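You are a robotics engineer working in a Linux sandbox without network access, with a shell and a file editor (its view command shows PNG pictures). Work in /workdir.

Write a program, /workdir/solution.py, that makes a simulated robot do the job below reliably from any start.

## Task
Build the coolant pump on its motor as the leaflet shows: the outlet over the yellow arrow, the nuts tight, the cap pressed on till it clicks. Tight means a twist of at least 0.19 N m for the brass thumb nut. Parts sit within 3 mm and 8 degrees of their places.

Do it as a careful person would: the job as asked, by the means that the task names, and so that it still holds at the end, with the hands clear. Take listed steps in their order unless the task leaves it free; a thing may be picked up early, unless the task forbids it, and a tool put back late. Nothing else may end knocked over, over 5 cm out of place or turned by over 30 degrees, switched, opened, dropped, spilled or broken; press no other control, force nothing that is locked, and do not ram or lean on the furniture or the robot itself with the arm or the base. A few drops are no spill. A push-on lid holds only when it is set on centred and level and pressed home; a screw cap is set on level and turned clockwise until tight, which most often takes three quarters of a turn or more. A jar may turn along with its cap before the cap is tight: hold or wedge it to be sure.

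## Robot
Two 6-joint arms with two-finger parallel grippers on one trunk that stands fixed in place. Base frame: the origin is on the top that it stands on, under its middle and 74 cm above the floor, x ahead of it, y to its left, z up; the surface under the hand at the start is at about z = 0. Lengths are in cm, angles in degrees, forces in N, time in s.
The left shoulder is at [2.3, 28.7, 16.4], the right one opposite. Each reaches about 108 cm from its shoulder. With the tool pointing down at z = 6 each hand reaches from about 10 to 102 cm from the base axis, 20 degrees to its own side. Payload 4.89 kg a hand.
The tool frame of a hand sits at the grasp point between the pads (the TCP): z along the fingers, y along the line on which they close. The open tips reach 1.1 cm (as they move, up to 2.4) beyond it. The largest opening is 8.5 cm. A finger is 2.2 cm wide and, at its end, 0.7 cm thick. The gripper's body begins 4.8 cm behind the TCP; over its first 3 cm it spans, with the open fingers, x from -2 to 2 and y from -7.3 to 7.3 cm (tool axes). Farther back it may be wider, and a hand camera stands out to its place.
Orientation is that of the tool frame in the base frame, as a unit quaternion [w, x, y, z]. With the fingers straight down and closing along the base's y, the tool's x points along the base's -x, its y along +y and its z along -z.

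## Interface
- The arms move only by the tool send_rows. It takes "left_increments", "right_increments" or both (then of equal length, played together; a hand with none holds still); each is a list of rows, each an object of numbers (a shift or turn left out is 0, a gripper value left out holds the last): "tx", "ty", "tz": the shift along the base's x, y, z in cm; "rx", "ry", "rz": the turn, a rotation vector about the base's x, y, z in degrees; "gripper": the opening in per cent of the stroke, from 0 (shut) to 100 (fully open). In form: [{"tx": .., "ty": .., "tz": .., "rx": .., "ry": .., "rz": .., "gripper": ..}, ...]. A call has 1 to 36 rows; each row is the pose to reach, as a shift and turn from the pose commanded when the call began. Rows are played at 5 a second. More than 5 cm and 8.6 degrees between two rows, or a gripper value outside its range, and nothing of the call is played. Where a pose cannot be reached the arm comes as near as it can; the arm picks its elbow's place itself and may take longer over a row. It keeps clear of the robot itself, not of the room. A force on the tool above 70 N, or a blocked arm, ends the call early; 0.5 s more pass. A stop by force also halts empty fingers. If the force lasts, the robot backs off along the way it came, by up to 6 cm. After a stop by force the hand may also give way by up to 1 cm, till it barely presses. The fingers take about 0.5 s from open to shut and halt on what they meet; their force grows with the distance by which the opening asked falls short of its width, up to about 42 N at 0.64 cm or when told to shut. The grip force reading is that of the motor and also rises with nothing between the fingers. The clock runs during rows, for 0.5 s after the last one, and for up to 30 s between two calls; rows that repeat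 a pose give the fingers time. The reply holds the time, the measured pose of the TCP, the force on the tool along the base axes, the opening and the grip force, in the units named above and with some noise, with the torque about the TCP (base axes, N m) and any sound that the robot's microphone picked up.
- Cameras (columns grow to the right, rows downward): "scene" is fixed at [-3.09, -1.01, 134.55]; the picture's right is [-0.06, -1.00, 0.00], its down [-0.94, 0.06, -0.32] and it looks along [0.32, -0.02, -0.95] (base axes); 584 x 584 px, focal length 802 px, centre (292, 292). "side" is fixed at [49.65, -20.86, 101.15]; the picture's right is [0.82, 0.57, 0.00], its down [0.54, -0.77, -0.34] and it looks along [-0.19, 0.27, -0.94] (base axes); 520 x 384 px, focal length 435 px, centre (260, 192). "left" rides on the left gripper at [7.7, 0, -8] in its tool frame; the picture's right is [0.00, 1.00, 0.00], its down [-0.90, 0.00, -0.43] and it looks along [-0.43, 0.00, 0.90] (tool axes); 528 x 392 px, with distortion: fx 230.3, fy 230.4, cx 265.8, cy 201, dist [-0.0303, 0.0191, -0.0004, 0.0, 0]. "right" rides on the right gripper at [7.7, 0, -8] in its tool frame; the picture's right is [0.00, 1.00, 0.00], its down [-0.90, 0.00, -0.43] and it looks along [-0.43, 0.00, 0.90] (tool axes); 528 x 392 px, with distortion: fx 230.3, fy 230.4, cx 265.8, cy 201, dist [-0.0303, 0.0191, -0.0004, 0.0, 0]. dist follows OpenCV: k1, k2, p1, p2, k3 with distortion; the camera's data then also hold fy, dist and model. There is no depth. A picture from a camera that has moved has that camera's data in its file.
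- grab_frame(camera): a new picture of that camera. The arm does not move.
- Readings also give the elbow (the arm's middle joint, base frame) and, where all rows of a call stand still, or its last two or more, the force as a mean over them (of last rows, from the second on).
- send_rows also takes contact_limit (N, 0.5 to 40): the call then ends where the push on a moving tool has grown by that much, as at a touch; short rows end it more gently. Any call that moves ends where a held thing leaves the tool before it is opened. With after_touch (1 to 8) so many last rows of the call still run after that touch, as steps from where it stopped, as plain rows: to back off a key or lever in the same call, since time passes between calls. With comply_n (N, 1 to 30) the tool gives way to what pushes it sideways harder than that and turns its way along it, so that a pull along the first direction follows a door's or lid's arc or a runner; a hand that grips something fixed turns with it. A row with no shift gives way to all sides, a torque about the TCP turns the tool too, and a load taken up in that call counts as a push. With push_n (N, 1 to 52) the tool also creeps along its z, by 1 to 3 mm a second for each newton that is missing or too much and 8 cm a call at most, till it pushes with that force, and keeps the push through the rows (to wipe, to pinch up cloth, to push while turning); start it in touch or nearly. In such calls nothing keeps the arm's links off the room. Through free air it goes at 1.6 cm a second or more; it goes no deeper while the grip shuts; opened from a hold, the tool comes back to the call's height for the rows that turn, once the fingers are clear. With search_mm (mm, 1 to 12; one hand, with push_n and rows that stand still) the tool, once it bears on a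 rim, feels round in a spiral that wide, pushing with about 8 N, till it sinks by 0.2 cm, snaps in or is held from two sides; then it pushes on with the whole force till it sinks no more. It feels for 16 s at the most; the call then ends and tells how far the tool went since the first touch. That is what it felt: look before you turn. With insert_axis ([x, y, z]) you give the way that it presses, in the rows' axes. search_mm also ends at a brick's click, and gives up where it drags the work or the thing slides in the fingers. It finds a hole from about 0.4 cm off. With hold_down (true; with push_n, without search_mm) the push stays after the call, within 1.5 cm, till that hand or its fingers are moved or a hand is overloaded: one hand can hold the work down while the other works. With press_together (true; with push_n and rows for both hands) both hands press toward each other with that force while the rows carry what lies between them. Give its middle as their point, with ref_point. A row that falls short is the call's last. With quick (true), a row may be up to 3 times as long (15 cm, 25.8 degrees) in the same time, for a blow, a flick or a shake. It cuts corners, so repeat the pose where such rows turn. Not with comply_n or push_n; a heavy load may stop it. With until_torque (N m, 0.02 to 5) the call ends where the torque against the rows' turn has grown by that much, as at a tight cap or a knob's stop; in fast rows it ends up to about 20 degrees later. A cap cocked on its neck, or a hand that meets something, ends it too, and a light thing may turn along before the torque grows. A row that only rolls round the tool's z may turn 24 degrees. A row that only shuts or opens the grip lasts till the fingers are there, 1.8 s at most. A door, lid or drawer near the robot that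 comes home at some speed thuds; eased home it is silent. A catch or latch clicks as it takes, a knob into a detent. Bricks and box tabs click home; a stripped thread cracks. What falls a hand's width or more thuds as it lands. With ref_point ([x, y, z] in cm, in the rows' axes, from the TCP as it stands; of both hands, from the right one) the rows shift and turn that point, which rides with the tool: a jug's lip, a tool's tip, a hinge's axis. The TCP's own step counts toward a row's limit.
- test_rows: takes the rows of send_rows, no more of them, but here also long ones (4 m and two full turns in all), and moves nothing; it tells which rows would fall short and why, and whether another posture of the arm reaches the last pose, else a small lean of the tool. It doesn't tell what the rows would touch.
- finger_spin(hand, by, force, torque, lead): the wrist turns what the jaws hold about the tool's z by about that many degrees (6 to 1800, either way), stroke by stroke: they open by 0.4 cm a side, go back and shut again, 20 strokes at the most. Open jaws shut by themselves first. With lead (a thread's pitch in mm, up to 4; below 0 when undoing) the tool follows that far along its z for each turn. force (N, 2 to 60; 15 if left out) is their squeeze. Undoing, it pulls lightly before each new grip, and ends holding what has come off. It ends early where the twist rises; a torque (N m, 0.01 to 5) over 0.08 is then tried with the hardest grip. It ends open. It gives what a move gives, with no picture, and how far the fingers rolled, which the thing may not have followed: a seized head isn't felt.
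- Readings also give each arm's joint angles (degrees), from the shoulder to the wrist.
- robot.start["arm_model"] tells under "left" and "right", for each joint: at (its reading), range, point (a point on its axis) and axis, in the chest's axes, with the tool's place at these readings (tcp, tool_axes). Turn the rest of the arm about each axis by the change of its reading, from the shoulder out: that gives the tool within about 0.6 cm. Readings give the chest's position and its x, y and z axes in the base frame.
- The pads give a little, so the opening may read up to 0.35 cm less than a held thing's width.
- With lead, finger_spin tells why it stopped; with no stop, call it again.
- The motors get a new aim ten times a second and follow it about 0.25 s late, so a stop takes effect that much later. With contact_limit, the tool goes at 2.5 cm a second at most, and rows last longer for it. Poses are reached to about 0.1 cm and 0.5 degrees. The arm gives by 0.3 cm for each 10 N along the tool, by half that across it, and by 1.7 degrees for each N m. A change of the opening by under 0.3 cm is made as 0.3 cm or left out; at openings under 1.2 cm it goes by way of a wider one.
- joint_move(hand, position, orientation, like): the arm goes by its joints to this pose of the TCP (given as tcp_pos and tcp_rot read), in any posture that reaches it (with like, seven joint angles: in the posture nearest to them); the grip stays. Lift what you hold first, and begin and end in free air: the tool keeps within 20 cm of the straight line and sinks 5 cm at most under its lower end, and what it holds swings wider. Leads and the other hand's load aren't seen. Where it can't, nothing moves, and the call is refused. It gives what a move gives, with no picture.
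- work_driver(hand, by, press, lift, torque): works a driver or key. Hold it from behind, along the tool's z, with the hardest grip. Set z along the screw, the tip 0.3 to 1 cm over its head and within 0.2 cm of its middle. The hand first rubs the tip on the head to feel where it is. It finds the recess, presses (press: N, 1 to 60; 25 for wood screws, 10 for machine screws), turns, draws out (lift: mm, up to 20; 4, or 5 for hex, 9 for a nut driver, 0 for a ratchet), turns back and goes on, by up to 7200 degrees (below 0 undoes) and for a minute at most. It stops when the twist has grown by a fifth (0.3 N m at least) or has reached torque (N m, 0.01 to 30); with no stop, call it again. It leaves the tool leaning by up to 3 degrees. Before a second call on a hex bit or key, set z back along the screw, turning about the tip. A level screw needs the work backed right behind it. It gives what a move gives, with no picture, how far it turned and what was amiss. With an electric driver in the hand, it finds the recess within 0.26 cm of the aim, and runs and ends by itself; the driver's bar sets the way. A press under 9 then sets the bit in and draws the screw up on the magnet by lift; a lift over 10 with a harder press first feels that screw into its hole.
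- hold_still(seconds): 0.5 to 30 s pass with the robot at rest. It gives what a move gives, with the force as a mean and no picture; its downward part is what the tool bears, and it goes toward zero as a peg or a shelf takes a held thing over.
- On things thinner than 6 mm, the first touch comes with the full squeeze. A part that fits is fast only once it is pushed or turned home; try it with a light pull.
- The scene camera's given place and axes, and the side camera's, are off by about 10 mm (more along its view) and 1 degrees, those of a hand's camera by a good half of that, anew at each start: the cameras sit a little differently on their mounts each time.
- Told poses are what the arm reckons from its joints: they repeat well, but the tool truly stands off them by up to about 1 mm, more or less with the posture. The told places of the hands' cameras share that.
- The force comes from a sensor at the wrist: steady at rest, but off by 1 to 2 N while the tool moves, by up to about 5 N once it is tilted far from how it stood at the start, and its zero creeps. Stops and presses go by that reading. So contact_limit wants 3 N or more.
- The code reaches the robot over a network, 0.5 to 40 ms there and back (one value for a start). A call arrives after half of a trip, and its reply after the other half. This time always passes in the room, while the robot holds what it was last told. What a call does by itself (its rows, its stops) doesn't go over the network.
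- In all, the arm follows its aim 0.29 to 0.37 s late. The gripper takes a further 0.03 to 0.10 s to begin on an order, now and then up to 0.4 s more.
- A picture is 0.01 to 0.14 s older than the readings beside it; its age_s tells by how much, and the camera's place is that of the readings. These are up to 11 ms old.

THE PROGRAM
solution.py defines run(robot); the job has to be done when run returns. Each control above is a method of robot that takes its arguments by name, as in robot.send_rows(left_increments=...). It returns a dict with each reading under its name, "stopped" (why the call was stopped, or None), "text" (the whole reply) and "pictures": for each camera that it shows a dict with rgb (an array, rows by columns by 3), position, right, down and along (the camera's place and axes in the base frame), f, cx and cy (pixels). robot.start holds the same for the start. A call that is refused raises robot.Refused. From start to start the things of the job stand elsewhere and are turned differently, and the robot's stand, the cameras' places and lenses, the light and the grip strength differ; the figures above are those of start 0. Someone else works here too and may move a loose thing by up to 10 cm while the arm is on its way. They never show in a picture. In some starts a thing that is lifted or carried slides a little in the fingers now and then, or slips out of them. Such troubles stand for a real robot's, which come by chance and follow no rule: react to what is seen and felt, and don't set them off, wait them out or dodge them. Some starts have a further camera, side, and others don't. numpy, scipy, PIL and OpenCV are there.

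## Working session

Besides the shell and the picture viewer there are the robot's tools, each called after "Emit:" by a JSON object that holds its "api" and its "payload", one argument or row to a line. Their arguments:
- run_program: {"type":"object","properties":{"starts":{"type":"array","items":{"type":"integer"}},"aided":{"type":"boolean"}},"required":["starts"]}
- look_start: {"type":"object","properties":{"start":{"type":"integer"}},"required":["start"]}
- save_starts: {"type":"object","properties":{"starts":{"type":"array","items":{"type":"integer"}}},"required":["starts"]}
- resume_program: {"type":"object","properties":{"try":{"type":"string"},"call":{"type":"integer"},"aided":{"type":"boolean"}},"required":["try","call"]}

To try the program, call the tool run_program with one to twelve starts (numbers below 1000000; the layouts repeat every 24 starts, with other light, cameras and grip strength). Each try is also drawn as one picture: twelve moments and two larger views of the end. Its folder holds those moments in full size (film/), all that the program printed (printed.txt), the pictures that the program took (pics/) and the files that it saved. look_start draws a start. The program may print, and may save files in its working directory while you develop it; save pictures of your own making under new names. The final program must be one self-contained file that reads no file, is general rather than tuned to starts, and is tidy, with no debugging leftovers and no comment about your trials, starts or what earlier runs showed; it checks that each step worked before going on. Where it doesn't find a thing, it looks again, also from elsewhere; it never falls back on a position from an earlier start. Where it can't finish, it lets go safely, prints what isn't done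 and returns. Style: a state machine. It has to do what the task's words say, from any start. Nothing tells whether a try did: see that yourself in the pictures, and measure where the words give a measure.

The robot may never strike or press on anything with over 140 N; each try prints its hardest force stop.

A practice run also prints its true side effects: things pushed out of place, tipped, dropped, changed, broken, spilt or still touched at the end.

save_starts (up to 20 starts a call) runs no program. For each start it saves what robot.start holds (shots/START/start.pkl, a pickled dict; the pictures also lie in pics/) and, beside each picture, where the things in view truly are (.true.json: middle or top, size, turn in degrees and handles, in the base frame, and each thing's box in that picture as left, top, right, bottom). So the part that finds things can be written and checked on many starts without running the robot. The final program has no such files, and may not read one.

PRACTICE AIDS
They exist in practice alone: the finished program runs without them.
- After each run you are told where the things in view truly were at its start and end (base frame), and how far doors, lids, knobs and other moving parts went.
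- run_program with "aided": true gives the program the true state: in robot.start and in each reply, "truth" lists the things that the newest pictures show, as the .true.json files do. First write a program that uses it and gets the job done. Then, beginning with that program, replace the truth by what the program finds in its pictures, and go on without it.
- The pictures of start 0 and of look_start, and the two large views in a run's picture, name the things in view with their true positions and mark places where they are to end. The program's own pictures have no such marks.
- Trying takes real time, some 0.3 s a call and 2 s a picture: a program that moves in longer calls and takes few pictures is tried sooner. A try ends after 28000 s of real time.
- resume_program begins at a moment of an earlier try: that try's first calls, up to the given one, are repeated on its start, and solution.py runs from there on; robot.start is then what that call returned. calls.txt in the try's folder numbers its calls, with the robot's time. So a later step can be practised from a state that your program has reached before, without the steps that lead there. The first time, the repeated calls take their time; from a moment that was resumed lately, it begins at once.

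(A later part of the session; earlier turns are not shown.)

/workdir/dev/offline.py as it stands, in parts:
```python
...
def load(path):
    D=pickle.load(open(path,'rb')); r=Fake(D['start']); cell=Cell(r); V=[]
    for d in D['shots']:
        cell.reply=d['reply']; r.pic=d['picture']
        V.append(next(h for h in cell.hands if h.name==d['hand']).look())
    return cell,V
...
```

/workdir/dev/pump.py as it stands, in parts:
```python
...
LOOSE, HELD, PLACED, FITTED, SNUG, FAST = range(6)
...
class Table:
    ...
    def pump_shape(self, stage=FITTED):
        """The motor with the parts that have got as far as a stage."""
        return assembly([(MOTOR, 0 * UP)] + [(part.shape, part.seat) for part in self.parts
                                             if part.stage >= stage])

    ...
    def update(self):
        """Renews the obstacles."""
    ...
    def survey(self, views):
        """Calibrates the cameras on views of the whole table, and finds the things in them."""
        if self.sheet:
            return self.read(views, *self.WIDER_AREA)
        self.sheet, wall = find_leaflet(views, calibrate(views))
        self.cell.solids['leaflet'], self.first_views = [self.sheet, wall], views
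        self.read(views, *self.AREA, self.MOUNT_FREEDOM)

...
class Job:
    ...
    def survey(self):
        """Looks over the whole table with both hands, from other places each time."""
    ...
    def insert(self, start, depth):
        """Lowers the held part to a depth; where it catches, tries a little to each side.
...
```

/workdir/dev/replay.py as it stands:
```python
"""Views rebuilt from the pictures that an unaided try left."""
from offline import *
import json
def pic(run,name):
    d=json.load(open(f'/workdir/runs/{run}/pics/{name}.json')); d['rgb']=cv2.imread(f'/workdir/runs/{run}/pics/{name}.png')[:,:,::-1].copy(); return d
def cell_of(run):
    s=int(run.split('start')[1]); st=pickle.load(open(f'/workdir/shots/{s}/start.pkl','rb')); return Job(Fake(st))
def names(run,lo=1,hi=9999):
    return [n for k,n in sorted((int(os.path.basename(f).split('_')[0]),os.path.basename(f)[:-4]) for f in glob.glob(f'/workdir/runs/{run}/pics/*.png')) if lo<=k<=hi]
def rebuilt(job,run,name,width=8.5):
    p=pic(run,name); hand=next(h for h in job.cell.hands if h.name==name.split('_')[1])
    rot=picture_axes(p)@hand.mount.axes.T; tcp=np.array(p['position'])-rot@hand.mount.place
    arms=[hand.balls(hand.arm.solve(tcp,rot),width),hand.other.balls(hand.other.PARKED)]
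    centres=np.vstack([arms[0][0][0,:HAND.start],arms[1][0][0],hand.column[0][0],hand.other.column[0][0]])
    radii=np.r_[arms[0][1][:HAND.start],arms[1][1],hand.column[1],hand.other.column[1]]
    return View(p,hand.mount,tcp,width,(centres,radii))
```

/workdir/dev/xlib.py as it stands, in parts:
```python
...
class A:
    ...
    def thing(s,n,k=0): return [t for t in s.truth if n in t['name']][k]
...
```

```bash
cd /workdir; cat src/f_table.py
```

```text
# ---------------------------------------------------------------- what stands on the table

LOOSE, HELD, PLACED, FITTED, SNUG, FAST = range(6)


@dataclass(eq=False)
class Part:
    """A part of the pump. The heights are those of its foot."""
    name: str
    shape: Shape
    width: float            # of the place where the fingers take it
    tip: float              # how far over its foot the finger tips are then
    entry: float            # where it meets the pump on its way down
    release: float          # where it is let go
    seat: np.ndarray        # where it comes to rest, in the motor's frame
    home: tuple = None      # its place on the parts board, if it has one
    thing: Thing = None     # where it is, while it is loose
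    stage: int = LOOSE      # FITTED: seen in its place; SNUG: run down; FAST: tight or clicked home
    doubtful: bool = False  # it may have been knocked over or dropped since it was last seen
    rounds: int = 0         # how often it has been tightened
    tried: list = field(default_factory=list)       # hand and tool pose of each grip so far
    misses: list = field(default_factory=list)      # places where it seemed to be, but was not


def pump_parts():
    """The parts in the order of the leaflet."""
    nuts = [Part(f'thumb nut {k + 1}', NUT, 2.43, 0.6, 17.8, 16.75, at_height(stud, 16.7))
            for k, stud in enumerate(STUDS)]
    return [Part('rear casing', REAR, 5.7, 3.05, 12.5, 9.55, 9.55 * UP),
            Part('spindle', SPINDLE, 0.8, 4.4, 13.7, 9.9, 9.9 * UP, (-4, 0, 0.6)),
            Part('lower thrust ring', RING, 1.82, 0.02, 15.5, 14.3, 10.65 * UP, (0.5, 2.1, 1.4)),
            Part('impeller', IMPELLER, 4.17, 1.6, 15.5, 12.15, 11.2 * UP),
            Part('upper thrust ring', RING, 1.82, 0.02, 15.5, 14.3, 14.2 * UP, (0.5, -2.1, 1.4)),
            Part('seal', SEAL, 0.55, -0.1, 14.2, 14.2, 13.1 * UP, (7, 0, 1.4)),
            Part('front casing', FRONT, 2.15, 2.8, 17.8, 13.5, 13.5 * UP),
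            *nuts,
            Part('strainer', STRAINER, 2.1, 1.4, 18.1, 16.85, 16.8 * UP),
            Part('cap', CAP, 2.72, 0.9, 18.9, 17.55, 17.4 * UP)]


class Table:
    """What is known of the things on the table; it keeps the cell's obstacles up to date."""
    AREA, WIDER_AREA = ((-14, -62), (74, 62)), ((-30, -78), (88, 78))
    MOUNT_FREEDOM = np.array([0.3, 0.3, 0.5, 0.3, 0.3, 0.3])

    def __init__(self, cell):
        self.cell = cell
        self.parts = pump_parts()
        self.nuts = [part for part in self.parts if part.shape is NUT]
        self.pump = self.board = self.sheet = None
        self.first_views = []
        cell.solids['leaflet'] = [Solid(corners((35, 95), (-40, 50), (0, 27)))]

    def things(self, but=None):
        every = [self.pump, self.board] + [part.thing for part in self.parts]
        return [thing for thing in every if thing and thing is not but]

    def wanted(self):
        return [part for part in self.parts if part.stage == LOOSE and not part.thing]

    def missing(self):
        return ['motor'] * (not self.pump) + [part.name for part in self.wanted()]

    def pump_shape(self, stage=FITTED):
        """The motor with the parts that have got as far as a stage."""
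        return assembly([(MOTOR, 0 * UP)] + [(part.shape, part.seat) for part in self.parts
                                             if part.stage >= stage])

    def floor(self, thing, margin=0.):
        """Height of what a loose thing lies on: the table or the board."""
        return BOARD_TOP * any(solid.distance(at_height(thing.middle, 0.2)[None])[0] < margin
                               for solid in self.cell.solids['board'])

    def update(self):
        """Renews the obstacles."""
        solids = self.cell.solids
        for part in self.parts:
            solids[part.name] = [Solid(part.thing.hull())] if part.thing else []
        for name, hulls in (('board', [corners((-11, 11), (-4, 4), (0, BOARD_TOP))]),
                            ('holders', HOLDERS)):
            solids[name] = [Solid(self.board.point(hull)) for hull in hulls if self.board]
        if self.pump:
            hull = self.pump.hull()
            solids['pump'] = [Solid(points) for points in (
                hull[hull[:, 2] < 9], hull[hull[:, 2] > 8], self.pump.point(TERMINAL_BOX))]
            for nut in self.nuts:
                solids['stud of ' + nut.name] = [Solid(drum(
                    self.pump.point(nut.seat), 1.2 if nut.stage >= PLACED else 0.3, 12.5, 17.9))]

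    def find(self, plan, shape, z=0., count=1):
        """Things of a shape that are not known yet, the clearest first."""
        found = plan.search(shape, z, count, self.things())
        return [thing for score, thing in found if score > (0.6 if shape is REAR else 0.33)]

    def find_pump(self, plan):
        """The pump, with or without a part that was put on it but has not been checked.

        Its yellow mark has to show, since nothing else tells its three lugs apart.
        """
        def merit(score, pump):
            share, = fit([pump], plan.views, windows=WIDE, screens=others)
            mark = max(colour_match(pump, view, others, 'yellow') for view in plan.views)
            self.dbg.append((score, share, mark, pump))  # DEV
            return score * share * (mark > 0.4)

        self.dbg = []  # DEV
        others = self.things()
        stages = {FITTED} | {part.stage for part in self.parts if part.stage == PLACED}
        found = [(merit(score, pump), pump) for stage in stages
                 for score, pump in plan.search(self.pump_shape(stage), 0., 2, others)]
        best, pump = max(found, key=lambda hit: hit[0], default=(0, None))
        return pump if best > 0.08 else None

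    def find_fallen(self, plan, part):
        """The likeliest place of a part, however it lies.

        A place counts for less if it looked the same at the start, or has been tried in vain.
        """
        def merit(score, thing):
            thing.pos = thing.pos + self.floor(thing) * UP
            now, = fit([thing], plan.views, TUMBLING, WIDE, self.things())
            before, = fit([replace(thing)], self.first_views, TUMBLING / 10, (1.5,), self.things())
            misses = sum(norm((thing.middle - place)[:2]) < 3 for place in part.misses)
            self.dbg.append((score * (now - 0.6 * before) * 0.3 ** misses, f'{thing.middle[0]:.0f},{thing.middle[1]:.0f}/{thing.tilt:.0f}:{score:.2f}*({now:.2f}-{before:.2f})'.replace('0.', '.')))  # DEV
            return score * (now - 0.6 * before) * 0.3 ** misses

        self.dbg = []  # DEV
        found = [(merit(score, thing), thing) for tilt in part.shape.rests
                 for score, thing in plan.search(part.shape, 0., 4, self.things(but=self.board), tilt)
                 if self.sheet.distance(thing.middle[None])[0] > -0.5]
        d = sorted(self.dbg)[::-1]; xy = lambda s: np.array(eval(s.split('/')[0])); d = d[:1] + [x for x in d if norm(xy(x[1]) - xy(d[0][1])) > 2.5][:1]  # DEV
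        self.dbg = ' '.join(f'{m:.2f} {s}' for m, s in d)  # DEV
        best, thing = max(found, key=lambda hit: hit[0], default=(0, None))
        return thing if best > 0.1 else None

    def read(self, views, low, high, mount_freedom=None):
        """Searches part of the table for whatever is missing."""
        def plan(*screens):
            return Plan(views, low, high, 0.25, [*screens] + ([self.pump.hull()] if self.pump else []))

        known = self.things()
        if not self.pump:
            self.pump = self.find_pump(plan(self.sheet.points))
        layout, wanted = plan(self.sheet.points), self.wanted()
        if not self.board:
            self.board = next(iter(self.find(layout, BOARD)), None)
            wanted = [part for part in wanted if not part.home]
        brass = [part for part in wanted if part.shape in (NUT, STRAINER) and not part.doubtful]
        for part in sorted(wanted, key=lambda part: -part.shape.radius):
            if part not in brass and not part.doubtful:
                part.thing = next(iter(self.find(layout, part.shape)), None)
        found = [thing for thing in self.things() if thing not in known]
        if found:
            fit(found, views, screens=self.things(), mount_freedom=mount_freedom)
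        if brass:
            self.sort_brass(brass, plan(self.sheet.points), views)
        layout = plan()
        for part in wanted:
            if part.doubtful:
                part.thing = self.find_fallen(layout, part)
            if part.thing:
                part.home = None
        self.place_board_parts()

    def sort_brass(self, parts, plan, views):
        """Nuts and strainer look alike from afar; their outlines tell them apart."""
        options = []
        for shape in (NUT, STRAINER):
            for thing in self.find(plan, shape, count=len(parts) + 2):
                options.append((fit([thing], views, screens=self.things())[0], thing))
        for share, thing in sorted(options, key=lambda option: -option[0]):
            part = next((p for p in parts if p.shape is thing.shape and not p.thing), None)
            if part and share > 0.35 and all(norm(thing.pos - p.thing.pos) > 2.2
                                             for p in parts if p.thing):
                part.thing = thing

    def survey(self, views):
        """Calibrates the cameras on views of the whole table, and finds the things in them."""
        if self.sheet:
            return self.read(views, *self.WIDER_AREA)
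        self.sheet, wall = find_leaflet(views, calibrate(views))
        self.cell.solids['leaflet'], self.first_views = [self.sheet, wall], views
        self.read(views, *self.AREA, self.MOUNT_FREEDOM)

    def review(self, views, centre):
        """Forgets the things round a place that the views do not show, and searches for them."""
        def stays(thing):
            return thing and (norm((thing.pos - centre)[:2]) > 14 or any(
                self.measure(thing, view) for view in views))

        self.pump, self.board = (thing if stays(thing) else None for thing in (self.pump, self.board))
        for part in self.parts:
            if part.home and not self.board or not stays(part.thing):
                part.thing = None
        self.read(views, centre[:2] - 28, centre[:2] + 28)

    def identify(self, part, views):
        """Finds out from close views how a part lies. Returns whether it is there at all."""
        guess, screens = part.thing, self.things(but=part.thing)
        taken = [thing for thing in screens if thing is not self.board]
        plan = Plan(views, guess.middle[:2] - 6, guess.middle[:2] + 6, 0.15)
        floors = (0, BOARD_TOP, RAIL_TOP) if self.floor(guess, 2) else (0,)
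        trials = [thing.turned(yaw) for floor, tilt in itertools.product(floors, part.shape.rests)
                  for _, thing in plan.search(part.shape, floor, 1, taken, tilt)
                  for yaw in range(0, 360 if tilt % 180 else 1, 45)]

        def fitted(trial, freedom, weight):
            thing = replace(trial)
            share, = fit([thing], views, freedom, WIDE, screens)
            credible = (share > 0.3 and thing.hull()[:, 2].min() > self.floor(thing, -1) - 0.3
                        and np.mean([colour_match(thing, view, screens) for view in views]) > 0.3)
            return credible, weight * evidence(thing, views, screens), thing

        options = sorted((fitted(trial, SLIDING, 1) for trial in trials), key=lambda o: -o[1])
        at_rest = [thing for *_, thing in options]
        options += [fitted(thing, TUMBLING, 0.7) for thing in at_rest[:4] + [guess]]
        self.dbg = ' '.join(f'{t.tilt:.0f}/{heading(t.rot[:,2]):.0f}/{t.hull()[:, 2].min():.1f}:{e:.0f}' for c, e, t in sorted(options, key=lambda o: -o[1])[:3] if c)  # DEV
        credible, _, best = max(options, key=lambda option: option[:2])
        if credible:
            part.thing = next(filter(best.lies_like, at_rest), best)
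            part.home, part.doubtful = None, False
            self.update()
        return credible

    def dismiss(self, part):
        """Gives up a place where a part seemed to be."""
        part.misses.append(part.thing.middle)
        part.thing, part.home, part.doubtful = None, None, True
        self.update()

    def place_board_parts(self):
        for part in self.parts:
            if part.home and self.board:
                part.thing = Thing(part.shape, self.board.point(np.array(part.home)), self.board.rot)
        self.update()

    def measure(self, thing, view, span=0., screens=()):
        """Finds a thing where it was taken to be, or within a span of that, in a close view."""
        screens, best = self.things(but=thing) + list(screens), replace(thing)
        share = confirm(best, view, screens, windows=WIDE)
        if share < 0.48 and span and thing.tilt < 20:
            span += thing.shape.radius
            plan = Plan([view], thing.pos[:2] - span, thing.pos[:2] + span, 0.15)
            turns = thing.yaw - 40, thing.yaw + 41
            for _, found in plan.search(thing.shape, thing.pos[2], turns=turns):
                found_share = confirm(found, view, screens, windows=WIDE)
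                if found_share > 1.3 * share:
                    share, best = found_share, found
        if not share:
            return False
        thing.pos, thing.rot = best.pos, best.rot
        self.update()
        return True
```

```bash
cd /workdir; cat > tmp/leaf.py <<'EOF'
import sys,json,glob,cv2,numpy as np
run='051_start155'
names=[]
for k in (344,348,351,355,358,361,364,371,375,379,383,387,391,395,399,403,407,411,415,419,423,427,433,437,441,445,449,453,456,468,472,476,480,483,486):
    f,=glob.glob(f'runs/{run}/pics/{k:03d}_*.json'); d=json.load(open(f))
    print(f.split('/')[-1],np.round(d['position'],1),np.round(d['along'],2)); names.append(f[:-5]+'.png')
tiles=[]
for n in names:
    im=cv2.resize(cv2.imread(n),None,fx=.5,fy=.5,interpolation=cv2.INTER_AREA)
    cv2.putText(im,n.split('/')[-1][:-4],(4,14),cv2.FONT_HERSHEY_SIMPLEX,.5,(0,0,255),2); tiles.append(im)
while len(tiles)%7: tiles.append(np.zeros_like(tiles[0]))
cv2.imwrite('tmp/leaf.png',np.vstack([np.hstack(tiles[i:i+7]) for i in range(0,len(tiles),7)]))
EOF
python3 tmp/leaf.py
```

```text
Traceback (most recent call last):
  File "/workdir/tmp/leaf.py", line 5, in <module>
    f,=glob.glob(f'runs/{run}/pics/{k:03d}_*.json'); d=json.load(open(f))
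    ^^
ValueError: not enough values to unpack (expected 1, got 0)
```

View /workdir/tmp/leaf.png

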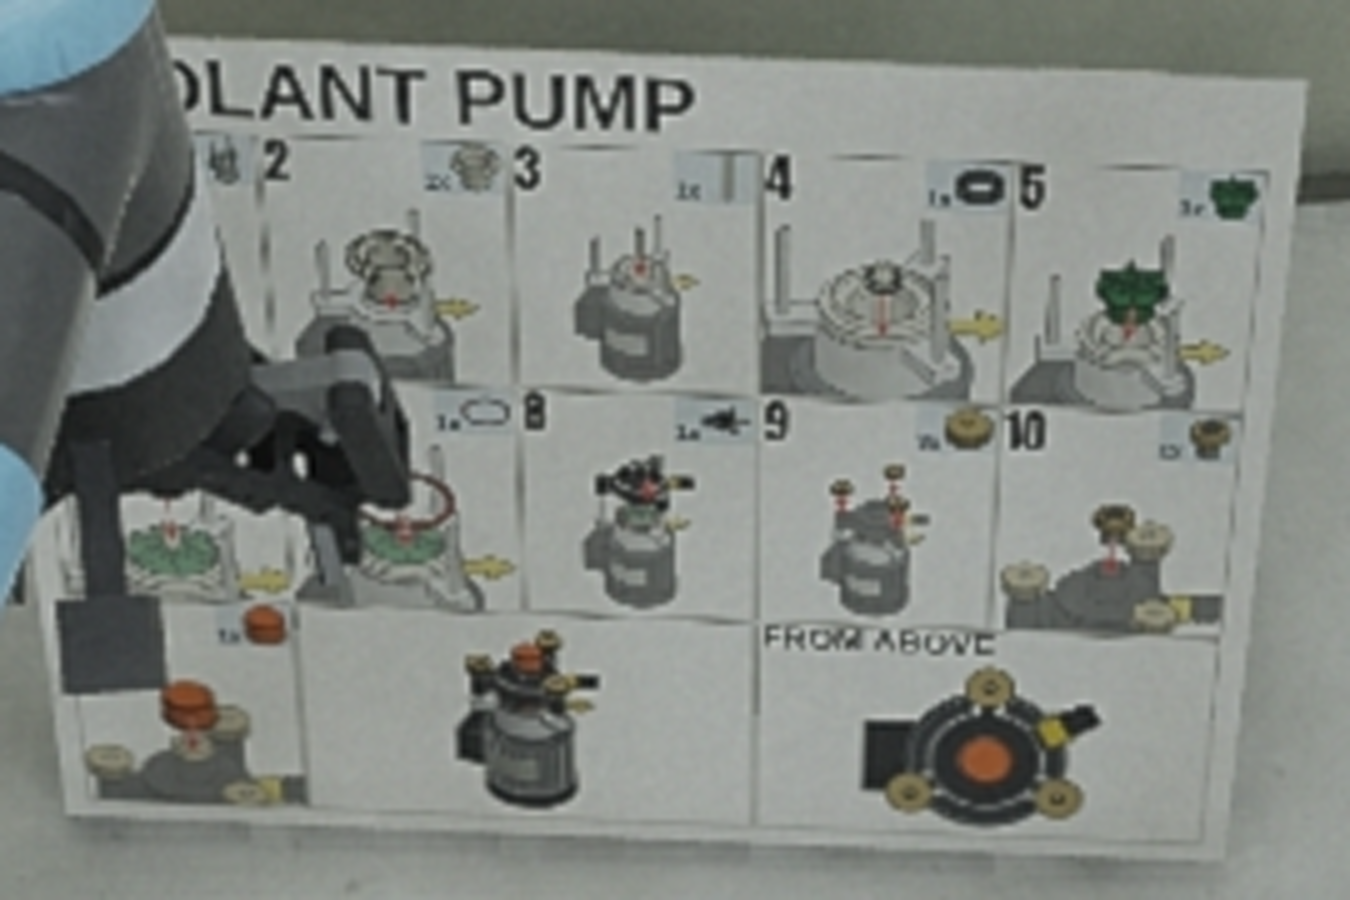

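```bash
cd /workdir; cat runs/051_start155/pics/008_left.json | head -30 | tr -d '\n '; echo; cat > tmp/leaf.py <<'EOF'
import sys,json,glob,cv2,numpy as np,os
run='051_start155'
grabs=[(int(l.split()[0]),float(l.split()[1])) for l in open(f'runs/{run}/calls.txt') if 'grab' in l]
fs=sorted((f for f in glob.glob(f'runs/{run}/pics/*.json') if not os.path.basename(f).startswith('000')),key=lambda f:int(os.path.basename(f).split('_')[0]))
print(len(grabs),len(fs))
names=[]
for (k,t),f in zip(grabs,fs):
    if 424<t<603:
        d=json.load(open(f)); print(k,t,f.split('/')[-1],np.round(d['position'],1),np.round(d['along'],2)); names.append(f[:-5]+'.png')
tiles=[]
for n in names:
    im=cv2.resize(cv2.imread(n),None,fx=.5,fy=.5,interpolation=cv2.INTER_AREA)
    cv2.putText(im,n.split('/')[-1][:-4],(4,14),cv2.FONT_HERSHEY_SIMPLEX,.5,(0,0,255),2); tiles.append(im)
while len(tiles)%7: tiles.append(np.zeros_like(tiles[0]))
cv2.imwrite('tmp/leaf155.png',np.vstack([np.hstack(tiles[i:i+7]) for i in range(0,len(tiles),7)]))
EOF
python3 tmp/leaf.py
```

```text
{"position":[22.28,8.97,47.96],"right":[0.0003,1.0,-0.0023],"down":[0.9021,0.0006,0.4315],"along":[0.4315,-0.0022,-0.9021],"f":230.3,"cx":265.8,"cy":201.0,"fy":230.4,"dist":[-0.0303,0.0191,-0.0004,0.0,0],"model":"radial","age_s":0.045}
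196 196
344 425.1 381_right.json [45.7 -7.3 36. ] [-0.32  0.29 -0.9 ]
348 433.9 386_right.json [56.4 29.  25.9] [-0.2  -0.39 -0.9 ]
351 437.7 389_right.json [38.5 29.5 12.6] [ 0.73 -0.38 -0.57]
355 441.4 393_right.json [49.4 15.2 26. ] [ 0.2   0.38 -0.9 ]
358 445.2 396_right.json [50.4 23.4 20.3] [ 0.07 -0.04 -1.  ]
361 450.1 399_right.json [51.5 22.2 21.6] [ 0.33  0.01 -0.94]
364 454.9 403_right.json [51.4 22.3 13.8] [ 0.33  0.01 -0.94]
371 466.5 410_right.json [45.6 27.  36. ] [ 0.34 -0.26 -0.9 ]
375 469.1 414_right.json [47.1 16.2 36. ] [ 0.26  0.34 -0.9 ]
379 471.8 418_right.json [57.8 17.5 36. ] [-0.34  0.27 -0.9 ]
383 480.9 423_right.json [30.5  2.  19. ] [ 0.09 -0.42 -0.9 ]
387 483.6 427_right.json [24.6 -7.1 19. ] [ 0.42  0.09 -0.9 ]
391 486.3 431_right.json [ 33.8 -13.   19. ] [-0.09  0.42 -0.9 ]
395 489.0 435_right.json [39.7 -3.8 19. ] [-0.42 -0.09 -0.9 ]
399 496.0 439_right.json [24.4 -6.5 36. ] [ 0.43  0.06 -0.9 ]
403 498.7 443_right.json [ 33.2 -13.1  36. ] [-0.05  0.43 -0.9 ]
407 501.4 447_right.json [39.8 -4.5 36. ] [-0.43 -0.05 -0.9 ]
411 505.9 451_right.json [31.2  2.1 36. ] [ 0.05 -0.43 -0.9 ]
415 513.2 456_right.json [ 40.7 -10.4  19. ] [-0.02  0.43 -0.9 ]
419 515.9 460_right.json [48.1 -2.3 19. ] [-0.43 -0.02 -0.9 ]
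423 520.2 464_right.json [40.1  5.  18.9] [ 0.01 -0.43 -0.9 ]
427 522.9 468_right.json [32.7 -3.  18.9] [ 0.43  0.01 -0.9 ]
433 538.7 475_left.json [ 38.9 -15.4  31.4] [ 0.28 -0.33 -0.9 ]
437 541.5 479_left.json [ 36.8 -24.2  35.4] [ 0.4   0.17 -0.9 ]
441 544.5 483_left.json [ 44.7 -28.8  31.4] [-0.04  0.43 -0.9 ]
445 549.2 487_left.json [ 51.5 -22.9  35.4] [-0.42  0.09 -0.9 ]
449 552.0 491_left.json [ 48.  -14.5  31.4] [-0.22 -0.37 -0.9 ]
453 558.8 495_left.json [39.9 -1.3 21.6] [ 0.09 -0.32 -0.94]
456 563.7 498_left.json [40.  -1.3 13.7] [ 0.09 -0.32 -0.94]
468 581.6 511_left.json [23.3  3.5 19. ] [-0.24 -0.36 -0.9 ]
472 584.3 515_left.json [12.7  1.3 19. ] [ 0.36 -0.24 -0.9 ]
476 587.0 519_left.json [14.8 -9.4 19. ] [ 0.23  0.36 -0.9 ]
480 591.3 523_left.json [25.5 -7.2 18.9] [-0.36  0.24 -0.9 ]
483 597.4 526_left.json [25.7 -6.8 18.4] [-0.37  0.21 -0.9 ]
486 602.3 530_left.json [25.7 -6.9 10.9] [-0.37  0.21 -0.9 ]
```

View /workdir/tmp/leaf155.png

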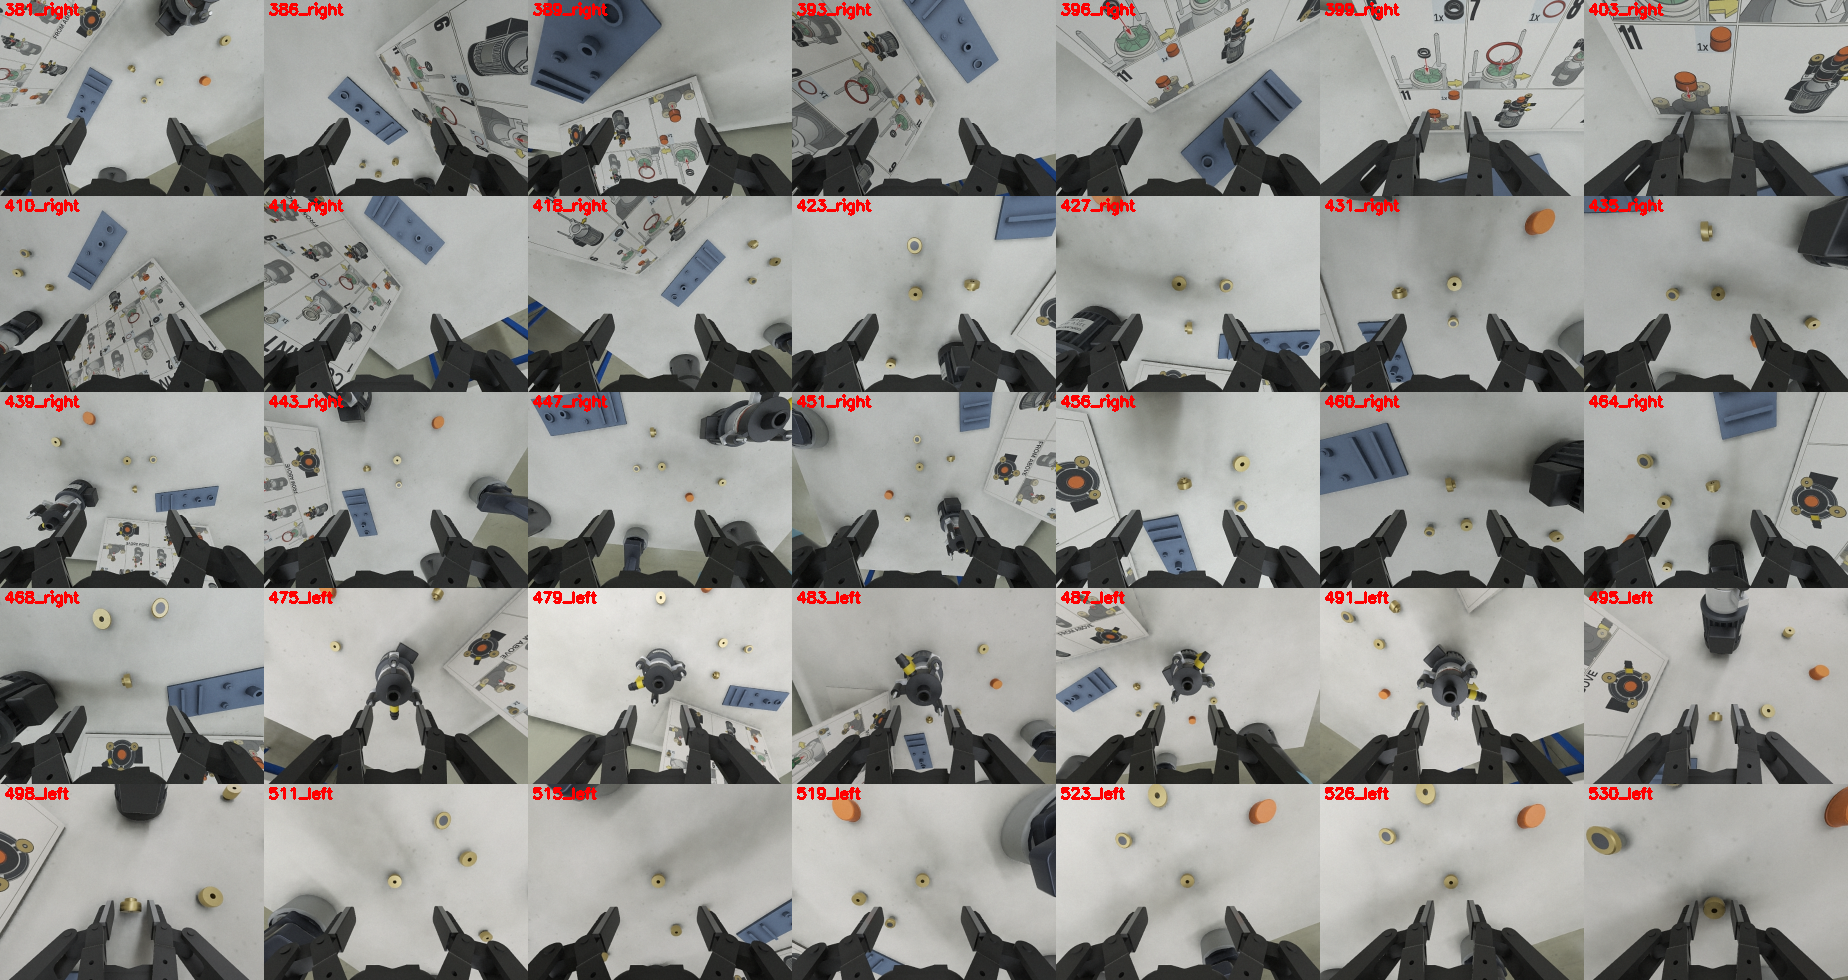

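Emit:
{"api": "save_starts", "payload": {
  "starts": [155,156]
}}

```text
shots/155: start.pkl, pics/000_scene.true.json, pics/000_right.true.json, pics/000_left.true.json, pics/000_side.true.json
shots/156: start.pkl, pics/000_scene.true.json, pics/000_right.true.json, pics/000_left.true.json, pics/000_side.true.json
```

```bash
cd /workdir; cat src/e_finding.py; cat dev/offline.py | head -40; ls runs/051_start155/pics | grep png | tr '\n' ' ' | cut -c1-1500
```

```text
# ---------------------------------------------------------------- finding and measuring

class Pattern:
    """The edges and colours of a shape that rests at some tilt, as they show from above."""

    def __init__(self, shape, tilt):
        self.thing = thing = resting(shape, tilt)
        eye = thing.local(1e4 * UP)
        self.round = shape.round and tilt % 180 == 0
        if tilt:
            points, ways = shape.outline(eye)
        else:
            points, ways = shape.rims[~shape.hides(shape.rims[:, 0], eye)].transpose(1, 0, 2)
        points, ways = thing.point(points), (ways @ thing.rot.T)[:, :2] @ [1, 1j]
        spots, colours = shape.swatches(eye)
        spots = thing.point(spots)
        if tilt:
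            points[:, 2], spots[:, 2] = (np.round(p[:, 2] / 0.4) * 0.4 for p in (points, spots))
        self.edges = [(point, way / abs(way)) for point, way in zip(points, ways) if abs(way) > 0.5]
        self.spots = {colour: spots[colours == colour] for colour in set(colours)}
        self.radius = norm(thing.hull()[:, :2], axis=1).max()
        self.halo = [polar(self.radius + 1.1, angle, spots[0, 2])
                     for angle in range(0, 360, 18) if shape.lone]


class Plan:
    """Views laid over each other as seen from above, to search them for shapes."""

    def __init__(self, views, low, high, step, screens=()):
        self.views, self.step, self.maps = views, step, {}
        self.grid = np.stack(np.meshgrid(*(np.arange(a, b, step) for a, b in zip(low, high)),
                                         [0.], indexing='ij'), -1)[:, :, 0]
        self.free = []
        for view in views:
            mask = view.robot_mask.astype(np.uint8)
            for points in screens:
                view.paint(mask, points)
            self.free.append(np.float32(mask == 0))

    def fuse(self, z, make):
        """Mean over the views of what make(view, warp) gives at a height."""
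        total, count = 0, 0
        for view, free in zip(self.views, self.free):
            pixels = np.float32(view.project(self.grid + z * UP))

            def warp(image):
                return cv2.remap(image, pixels, None, cv2.INTER_LINEAR, None, cv2.BORDER_REPLICATE)
            weight = warp(free) * view.inside(pixels)
            total, count = total + weight * make(view, warp), count + weight
        return total / np.maximum(count, min(1.6, len(self.views)))

    def layer(self, z, colour=None):
        """A colour's share, or the edges' direction as a doubled complex angle."""
        def direction(view, warp):
            dx, dy = np.gradient(cv2.GaussianBlur(warp(view.logs), (0, 0), 0.6), axis=(0, 1))
            parts = np.dstack([(dx * dx - dy * dy).mean(-1), (2 * dx * dy).mean(-1),
                               (dx * dx + dy * dy).mean(-1)])
            parts = cv2.GaussianBlur(parts, (0, 0), 0.7)
            return (parts[..., 0] + 1j * parts[..., 1]) / (parts[..., 2] + 0.022 ** 2)

        key = round(z, 1), colour
        if key not in self.maps:
            layer = self.fuse(key[0], (lambda v, warp: warp(v.share(colour))) if colour else direction)
            self.maps[key] = np.pad(layer, int(14 / self.step))
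        return self.maps[key]

    def scores(self, pattern, z, yaw, window):
        """For each cell of a window: how well edges and colours fit a pattern lying there."""
        rot, pad = turn('z', yaw), int(14 / self.step)

        def under(point, colour=None):
            i, j = np.rint((rot @ point)[:2] / self.step).astype(int) + pad
            return self.layer(z + point[2], colour)[i:, j:][window]

        def mean(points, colour):
            return sum(under(point, colour) for point in points) / max(len(points), 1)

        edges = sum((under(point) * -complex(way * complex(*rot[:2, 0])) ** -2).real
                    for point, way in pattern.edges) / len(pattern.edges)
        colours = np.mean([mean(points, colour) - mean(pattern.halo, colour)
                           for colour, points in pattern.spots.items()], 0)
        return np.sqrt(np.maximum(edges, 0) * np.maximum(colours, 0))

    def search(self, shape, z=0., count=1, taken=(), tilt=0, turns=(0, 360)):
        """The best places of a shape, apart from each other and from things already taken."""
        pattern = Pattern(shape, tilt)
        whole = tuple(slice(0, n) for n in self.grid.shape[:2])
        yaws = [0] if pattern.round else np.arange(*turns, 10)
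        score = reduce(np.maximum, (self.scores(pattern, z, yaw, whole) for yaw in yaws))
        _, inner, outer, *_ = shape.tubes[0]
        for thing in taken:
            if thing.shape.radius > inner:
                apart = Solid(thing.hull()).distance(self.grid + (thing.pos[2] + 0.6) * UP)
                score[apart < 0.9 * outer] = 0
        found = []
        for _ in range(count):
            i, j = np.unravel_index(score.argmax(), score.shape)
            window = slice(max(i - 3, 0), i + 4), slice(max(j - 3, 0), j + 4)
            cells = self.grid[window]
            window = tuple(slice(s.start, s.start + n) for s, n in zip(window, cells.shape))
            yaws = [0] if pattern.round else np.arange(*turns, 3)
            near = np.array([self.scores(pattern, z, yaw, window) for yaw in yaws])
            k, a, b = np.unravel_index(near.argmax(), near.shape)
            if score[i, j] > 0:
                found.append((near.max(), pattern.thing.carried(cells[a, b] + z * UP,
                                                                turn('z', yaws[k]))))
            score[norm(self.grid - self.grid[i, j], axis=-1) < 1.7 * pattern.radius] = 0
        return found


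def trace(thing, view, window, screens):
    """Looks across a thing's outline for edges.

    Gives the points, how each one's move shows across its edge, how many pixels away the edge
    lies, and the edge's strength from 0 to 1.
    """
    points, ways = thing.shape.outline(thing.local(view.eye))
    points, ways = thing.point(points), ways @ thing.rot.T
    seen = view.sees(points, screens)
    points, ways = points[seen], ways[seen]
    pixels = view.project(points)
    slopes = (view.project(points[:, None] + 0.01 * np.eye(3)) - pixels[:, None]) / 0.01
    along = np.einsum('ni,nij->nj', ways, slopes)
    along /= norm(along, axis=1, keepdims=True) + 1e-9
    across = along[:, ::-1] * [-1, 1]
    steps = np.arange(-window - 0.75, window + 0.76, 0.25)
    probes = (pixels[:, None, None] + across[:, None, None] * steps[:, None, None]
              + along[:, None, None] * np.array([[-1], [0], [1]]))
    profile = np.stack([ndimage.map_coordinates(view.smooth[..., c], probes.T[::-1], order=1,
                                                mode='nearest').T.mean(-1) for c in range(3)], -1)
    rise = norm(profile[:, 4:] - profile[:, :-4], axis=-1)
    before, peak, after, steps = rise[:, :-2], rise[:, 1:-1], rise[:, 2:], steps[3:-3]
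    merit = ((peak >= before) & (peak > after)) * peak * np.exp(-(steps / window) ** 2)
    best = np.arange(len(points)), merit.argmax(1)
    offset = steps[best[1]] + 0.125 * np.clip(
        (before - after)[best] / np.minimum((before - 2 * peak + after)[best], -1e-6), -1, 1)
    strength = np.interp(peak[best], (4, thing.shape.contrast), (0, 1)) * (merit[best] > 0)
    return points, np.einsum('nij,nj->ni', slopes, across), offset, strength


SLIDING, TUMBLING = np.array([[1, 1, 0, 0, 0, 10], [0.5, 0.5, 0.4, 10, 10, 10]])
NARROW, WIDE = (3, 2, 1.5, 1.25), (4, 2.5, 1.5, 1.25)       # pixels searched, round by round


def fit(things, views, freedom=SLIDING, windows=NARROW, screens=(), mount_freedom=None):
    """Moves things until their outlines lie on the edges in the views.

    freedom tells how far each may be off along and about the base's axes; with mount_freedom the
    cameras are corrected too. Returns, per thing, the share of its outline that was confirmed.
    """
    mounts = list(dict.fromkeys(view.mount for view in views)) if mount_freedom is not None else []
    spread = np.concatenate([freedom] * len(things) + [mount_freedom] * len(mounts))
    moved = np.zeros(len(spread))
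    for window in windows:
        blocks, offsets, strengths, owners = [], [], [], []
        for (k, thing), view in itertools.product(enumerate(things), views):
            points, slopes, offset, strength = trace(
                thing, view, window, [other for other in screens if other is not thing])
            block = np.zeros((len(points), len(things) + len(mounts), 6))
            block[:, k] = np.c_[slopes, np.radians(np.cross(points - thing.pos, slopes))]
            if mounts:
                block[:, len(things) + mounts.index(view.mount)] = -np.c_[
                    slopes @ view.rot, np.radians(np.cross(points - view.eye, slopes)) @ view.axes]
            blocks.append(block.reshape(len(points), len(spread)) * spread)
            offsets.append(offset)
            strengths.append(strength)
            owners.append(np.full(len(points), k))
        rows, offsets, strengths, owners = map(np.concatenate, (blocks, offsets, strengths, owners))
        step, miss = np.zeros(len(spread)), offsets
        for scale in (window, window / 2, 0.5, 0.4):
            weighted = rows.T * strengths / (1 + (miss / scale) ** 2)
            step = np.linalg.solve(weighted @ rows + np.eye(len(spread)), weighted @ offsets - moved)
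            miss = offsets - rows @ step
        moved += step
        changes = (step * spread).reshape(-1, 6)
        for thing, change in zip(things, changes):
            thing.pos, thing.rot = thing.pos + change[:3], spin(change[3:]) @ thing.rot
        for mount, change in zip(mounts, changes[len(things):]):
            mount.error = mount.error + change
    confirmed = strengths * (np.abs(miss) < 0.6)
    return [confirmed[owners == k].sum() / max((owners == k).sum(), 25) for k in range(len(things))]


def evidence(thing, views, screens):
    """Counts the points of an outline that lie on edges, less a part of those that do not."""
    traces = (trace(thing, view, 1.25, screens) for view in views)
    return sum((strength * (np.abs(offset) < 0.6) - 0.25).sum() for *_, offset, strength in traces)


def colour_match(thing, view, screens=(), only=None):
    """How well the picture has the thing's colours, or only one, where they would be: 0 to 1."""
    points, colours = thing.shape.swatches(thing.local(view.eye))
    points = thing.point(points)
    seen = view.sees(points, screens) & (colours == only if only else True)
    pixels = view.project(points).round().astype(int)
    shares = [view.share(colour)[tuple(pixels[seen & (colours == colour)].T[::-1])]
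              for colour in set(colours)]
    return sum(map(np.sum, shares)) / max(seen.sum(), 2)


def confirm(thing, view, screens=(), **options):
    """Fits a thing to a view. Returns the share of its outline found, or 0 if it is not there."""
    share, = fit([thing], [view], screens=screens, **options)
    return share * (share > 0.6 or share > 0.25 and colour_match(thing, view, screens) > 0.3)
import os,sys,pickle,glob,time; sys.path[:0]=['/workdir/dev','/workdir/tmp']
from pump import *
from layouts import layout
from mont import mont
np.set_printoptions(suppress=True,precision=3,linewidth=170)
class Fake:
    Refused=RuntimeError
    def __init__(s,start): s.start=start
    def grab_frame(s,camera): return dict(pictures={camera:s.pic})
def load(path):
    D=pickle.load(open(path,'rb')); r=Fake(D['start']); cell=Cell(r); V=[]
    for d in D['shots']:
        cell.reply=d['reply']; r.pic=d['picture']
        V.append(next(h for h in cell.hands if h.name==d['hand']).look())
    return cell,V
def surveys(pat='0*'):
    for f in sorted(glob.glob(f'/workdir/runs/{pat}/survey.pkl')): yield int(f.split('start')[1].split('/')[0]),f
def bgr(v): return np.ascontiguousarray(v.rgb[:,:,::-1])
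def truth(s,n):
    o=[]
    for m,x,y,a in layout(s):
        if m==n:
            p=np.array([x,y,0.])
            if n=='motor': p=p-turn('z',a)@[-.65,.55,0]; a+=30
            if n=='front': p=p-turn('z',a)@[.54,1.11,0]; a+=30
            o.append((p,a))
    return o
def overlay(v,things,screens=(),S=4,box=None):
    im=cv2.resize(bgr(v),None,fx=S,fy=S,interpolation=cv2.INTER_CUBIC); allp=[]
    for th in things:
        p,sl,off,st=trace(th,v,1.5,[o for o in screens if o is not th])
        px=v.project(p); allp.append(px)
        for q,o,s_ in zip(px,off,st):
            cv2.circle(im,tuple(np.int32((q+0.5)*S-0.5+0.5)),1,(0,255,0) if s_>.5 and abs(o)<.6 else (0,0,255),-1)
    if box is None:
        P=np.vstack(allp)
        if not len(P): return im[:10,:10]
        box=np.r_[np.maximum(P.min(0)-12,0),P.max(0)+12]
    x0,y0,x1,y1=np.int32(np.array(box)*S)
    return im[y0:y1,x0:x1]
000_left.png 000_right.png 000_scene.png 000_side.png 008_left.png 012_left.png 017_left.png 022_left.png 026_left.png 032_right.png 037_right.png 041_right.png 046_right.png 050_right.png 055_right.png 060_right.png 064_right.png 069_right.png 073_right.png 078_right.png 082_right.png 086_right.png 090_right.png 094_right.png 104_right.png 108_right.png 112_right.png 115_right.png 118_right.png 122_right.png 130_right.png 135_right.png 138_right.png 141_right.png 146_right.png 149_right.png 159_right.png 163_right.png 166_right.png 170_right.png 173_right.png 176_right.png 184_right.png 188_right.png 191_right.png 194_right.png 197_right.png 201_right.png 219_right.png 222_right.png 226_right.png 229_right.png 232_right.png 235_right.png 245_right.png 248_right.png 251_right.png 254_right.png 258_right.png 261_right.png 269_right.png 272_right.png 275_right.png 283_right.png 287_right.png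 291_right.png 295_right.png 300_right.png 304_right.png 308_right.png 312_right.png 316_right.png 320_right.png 325_right.png 329_right.png 333_right.png 338_right.png 342_right.png 346_right.png 350_right.png 354_right.png 358_right.png 362_right.png 369_right.png 373_right.png 377_right.png 381_right.png 386_right.png 389_right.png 393_right.png 396_right.png 399_right.png 403_right.png 410_right.png 414_right.png 418_right.png 423_right.png 427_right.png 431_right.png 435_right.png 439_right.png 443_right.png 447_right.png 451_right.png 456_right.png 460_right.png 464_right.png 468_right
```

```bash
cd /workdir; cat > tmp/leaf2.py <<'EOF'
import sys; sys.path.insert(0,'/workdir/dev')
from replay import *
run='051_start155'
job=cell_of(run); T=job.table
V=[rebuilt(job,run,n) for n in names(run,1,52)]
T.survey(V)
print([(p.name,p.thing.pos.round(1)) for p in T.parts if p.thing])
print('sheet',T.sheet.points.round(1))
for p in T.parts[:7]: p.stage=FITTED; p.thing=None; p.home=None
T.pump.shape=T.pump_shape(); T.update()
for n in names(run,280,470):
    d=pic(run,n); print(n,np.round(d['position'],0),end='; ')
pickle.dump(None,open('/dev/null','wb'))
EOF
python3 tmp/leaf2.py; python3 - <<'EOF'
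import cv2,numpy as np,glob,os
run='051_start155'; tiles=[]
for k in (275,283,287,291,295,300,304,308,312,316,320,325,329,333,338,342,346,350,354,358,362,369,373,377):
    n,=glob.glob(f'/workdir/runs/{run}/pics/{k}_*.png')
    im=cv2.resize(cv2.imread(n),None,fx=.55,fy=.55,interpolation=cv2.INTER_AREA)
    cv2.putText(im,str(k),(4,14),cv2.FONT_HERSHEY_SIMPLEX,.5,(0,0,255),2); tiles.append(im)
cv2.imwrite('/workdir/tmp/leaf155b.png',np.vstack([np.hstack(tiles[i:i+6]) for i in range(0,len(tiles),6)]))
EOF
```

```text
[('rear casing', array([28.1, 26.3,  0. ])), ('spindle', array([41.3, 19.8,  0.6])), ('lower thrust ring', array([44.5, 16. ,  1.4])), ('impeller', array([22.9,  7.8,  0. ])), ('upper thrust ring', array([40.5, 14.9,  1.4])), ('seal', array([44.2,  9.2,  1.4])), ('front casing', array([ 43.3, -35.5,   0. ])), ('thumb nut 1', array([44.5, -6.3,  0. ])), ('thumb nut 2', array([ 28.8, -27.1,   0. ])), ('thumb nut 3', array([31.4, -6.7,  0. ])), ('strainer', array([29.9,  0.9,  0. ])), ('cap', array([ 21.8, -17.8,   0. ]))]
sheet [[ 53.3 -14.7   0. ]
 [ 50.9  31.2   0. ]
 [ 73.5 -13.7   0. ]
 [ 71.1  32.3   0. ]
 [ 68.6 -13.9  27. ]
 [ 66.2  32.   27. ]
 [ 70.2 -13.8  27. ]
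 [ 67.8  32.1  27. ]]
283_right [42.  1. 36.]; 287_right [37. -9. 36.]; 291_right [ 47. -14.  36.]; 295_right [ 34. -10.  35.]; 300_right [45.  4. 19.]; 304_right [34.  2. 19.]; 308_right [36. -9. 19.]; 312_right [47. -7. 19.]; 316_right [35. -9. 18.]; 320_right [35. -8. 11.]; 325_right [ 44. -10.  36.]; 329_right [30. -7. 35.]; 333_right [37.  4. 36.]; 338_right [33. -6. 36.]; 342_right [ 41. -10.  19.]; 346_right [48. -2. 19.]; 350_right [40.  5. 19.]; 354_right [33. -3. 19.]; 358_right [42. -6. 21.]; 362_right [42. -6. 13.]; 369_right [45.  4. 36.]; 373_right [34.  3. 36.]; 377_right [35. -8. 36.]; 381_right [46. -7. 36.]; 386_right [56. 29. 26.]; 389_right [39. 29. 13.]; 393_right [49. 15. 26.]; 396_right [50. 23. 20.]; 399_right [52. 22. 22.]; 403_right [51. 22. 14.]; 410_right [46. 27. 36.]; 414_right [47. 16. 36.]; 418_right [58. 18. 36.]; 423_right [30.  2. 19.]; 427_right [25. -7. 19.]; 431_right [ 34. -13.  19.]; 435_right [40. -4. 19.]; 439_right [24. -7. 36.]; 443_right [ 33. -13.  36.]; 447_right [40. -4. 36.]; 451_right [31.  2. 36.]; 456_right [ 41. -10.  19.]; 460_right [48. -2. 19.]; 464_right [40.  5. 19.]; 468_right [33. -3. 19.]; 
```

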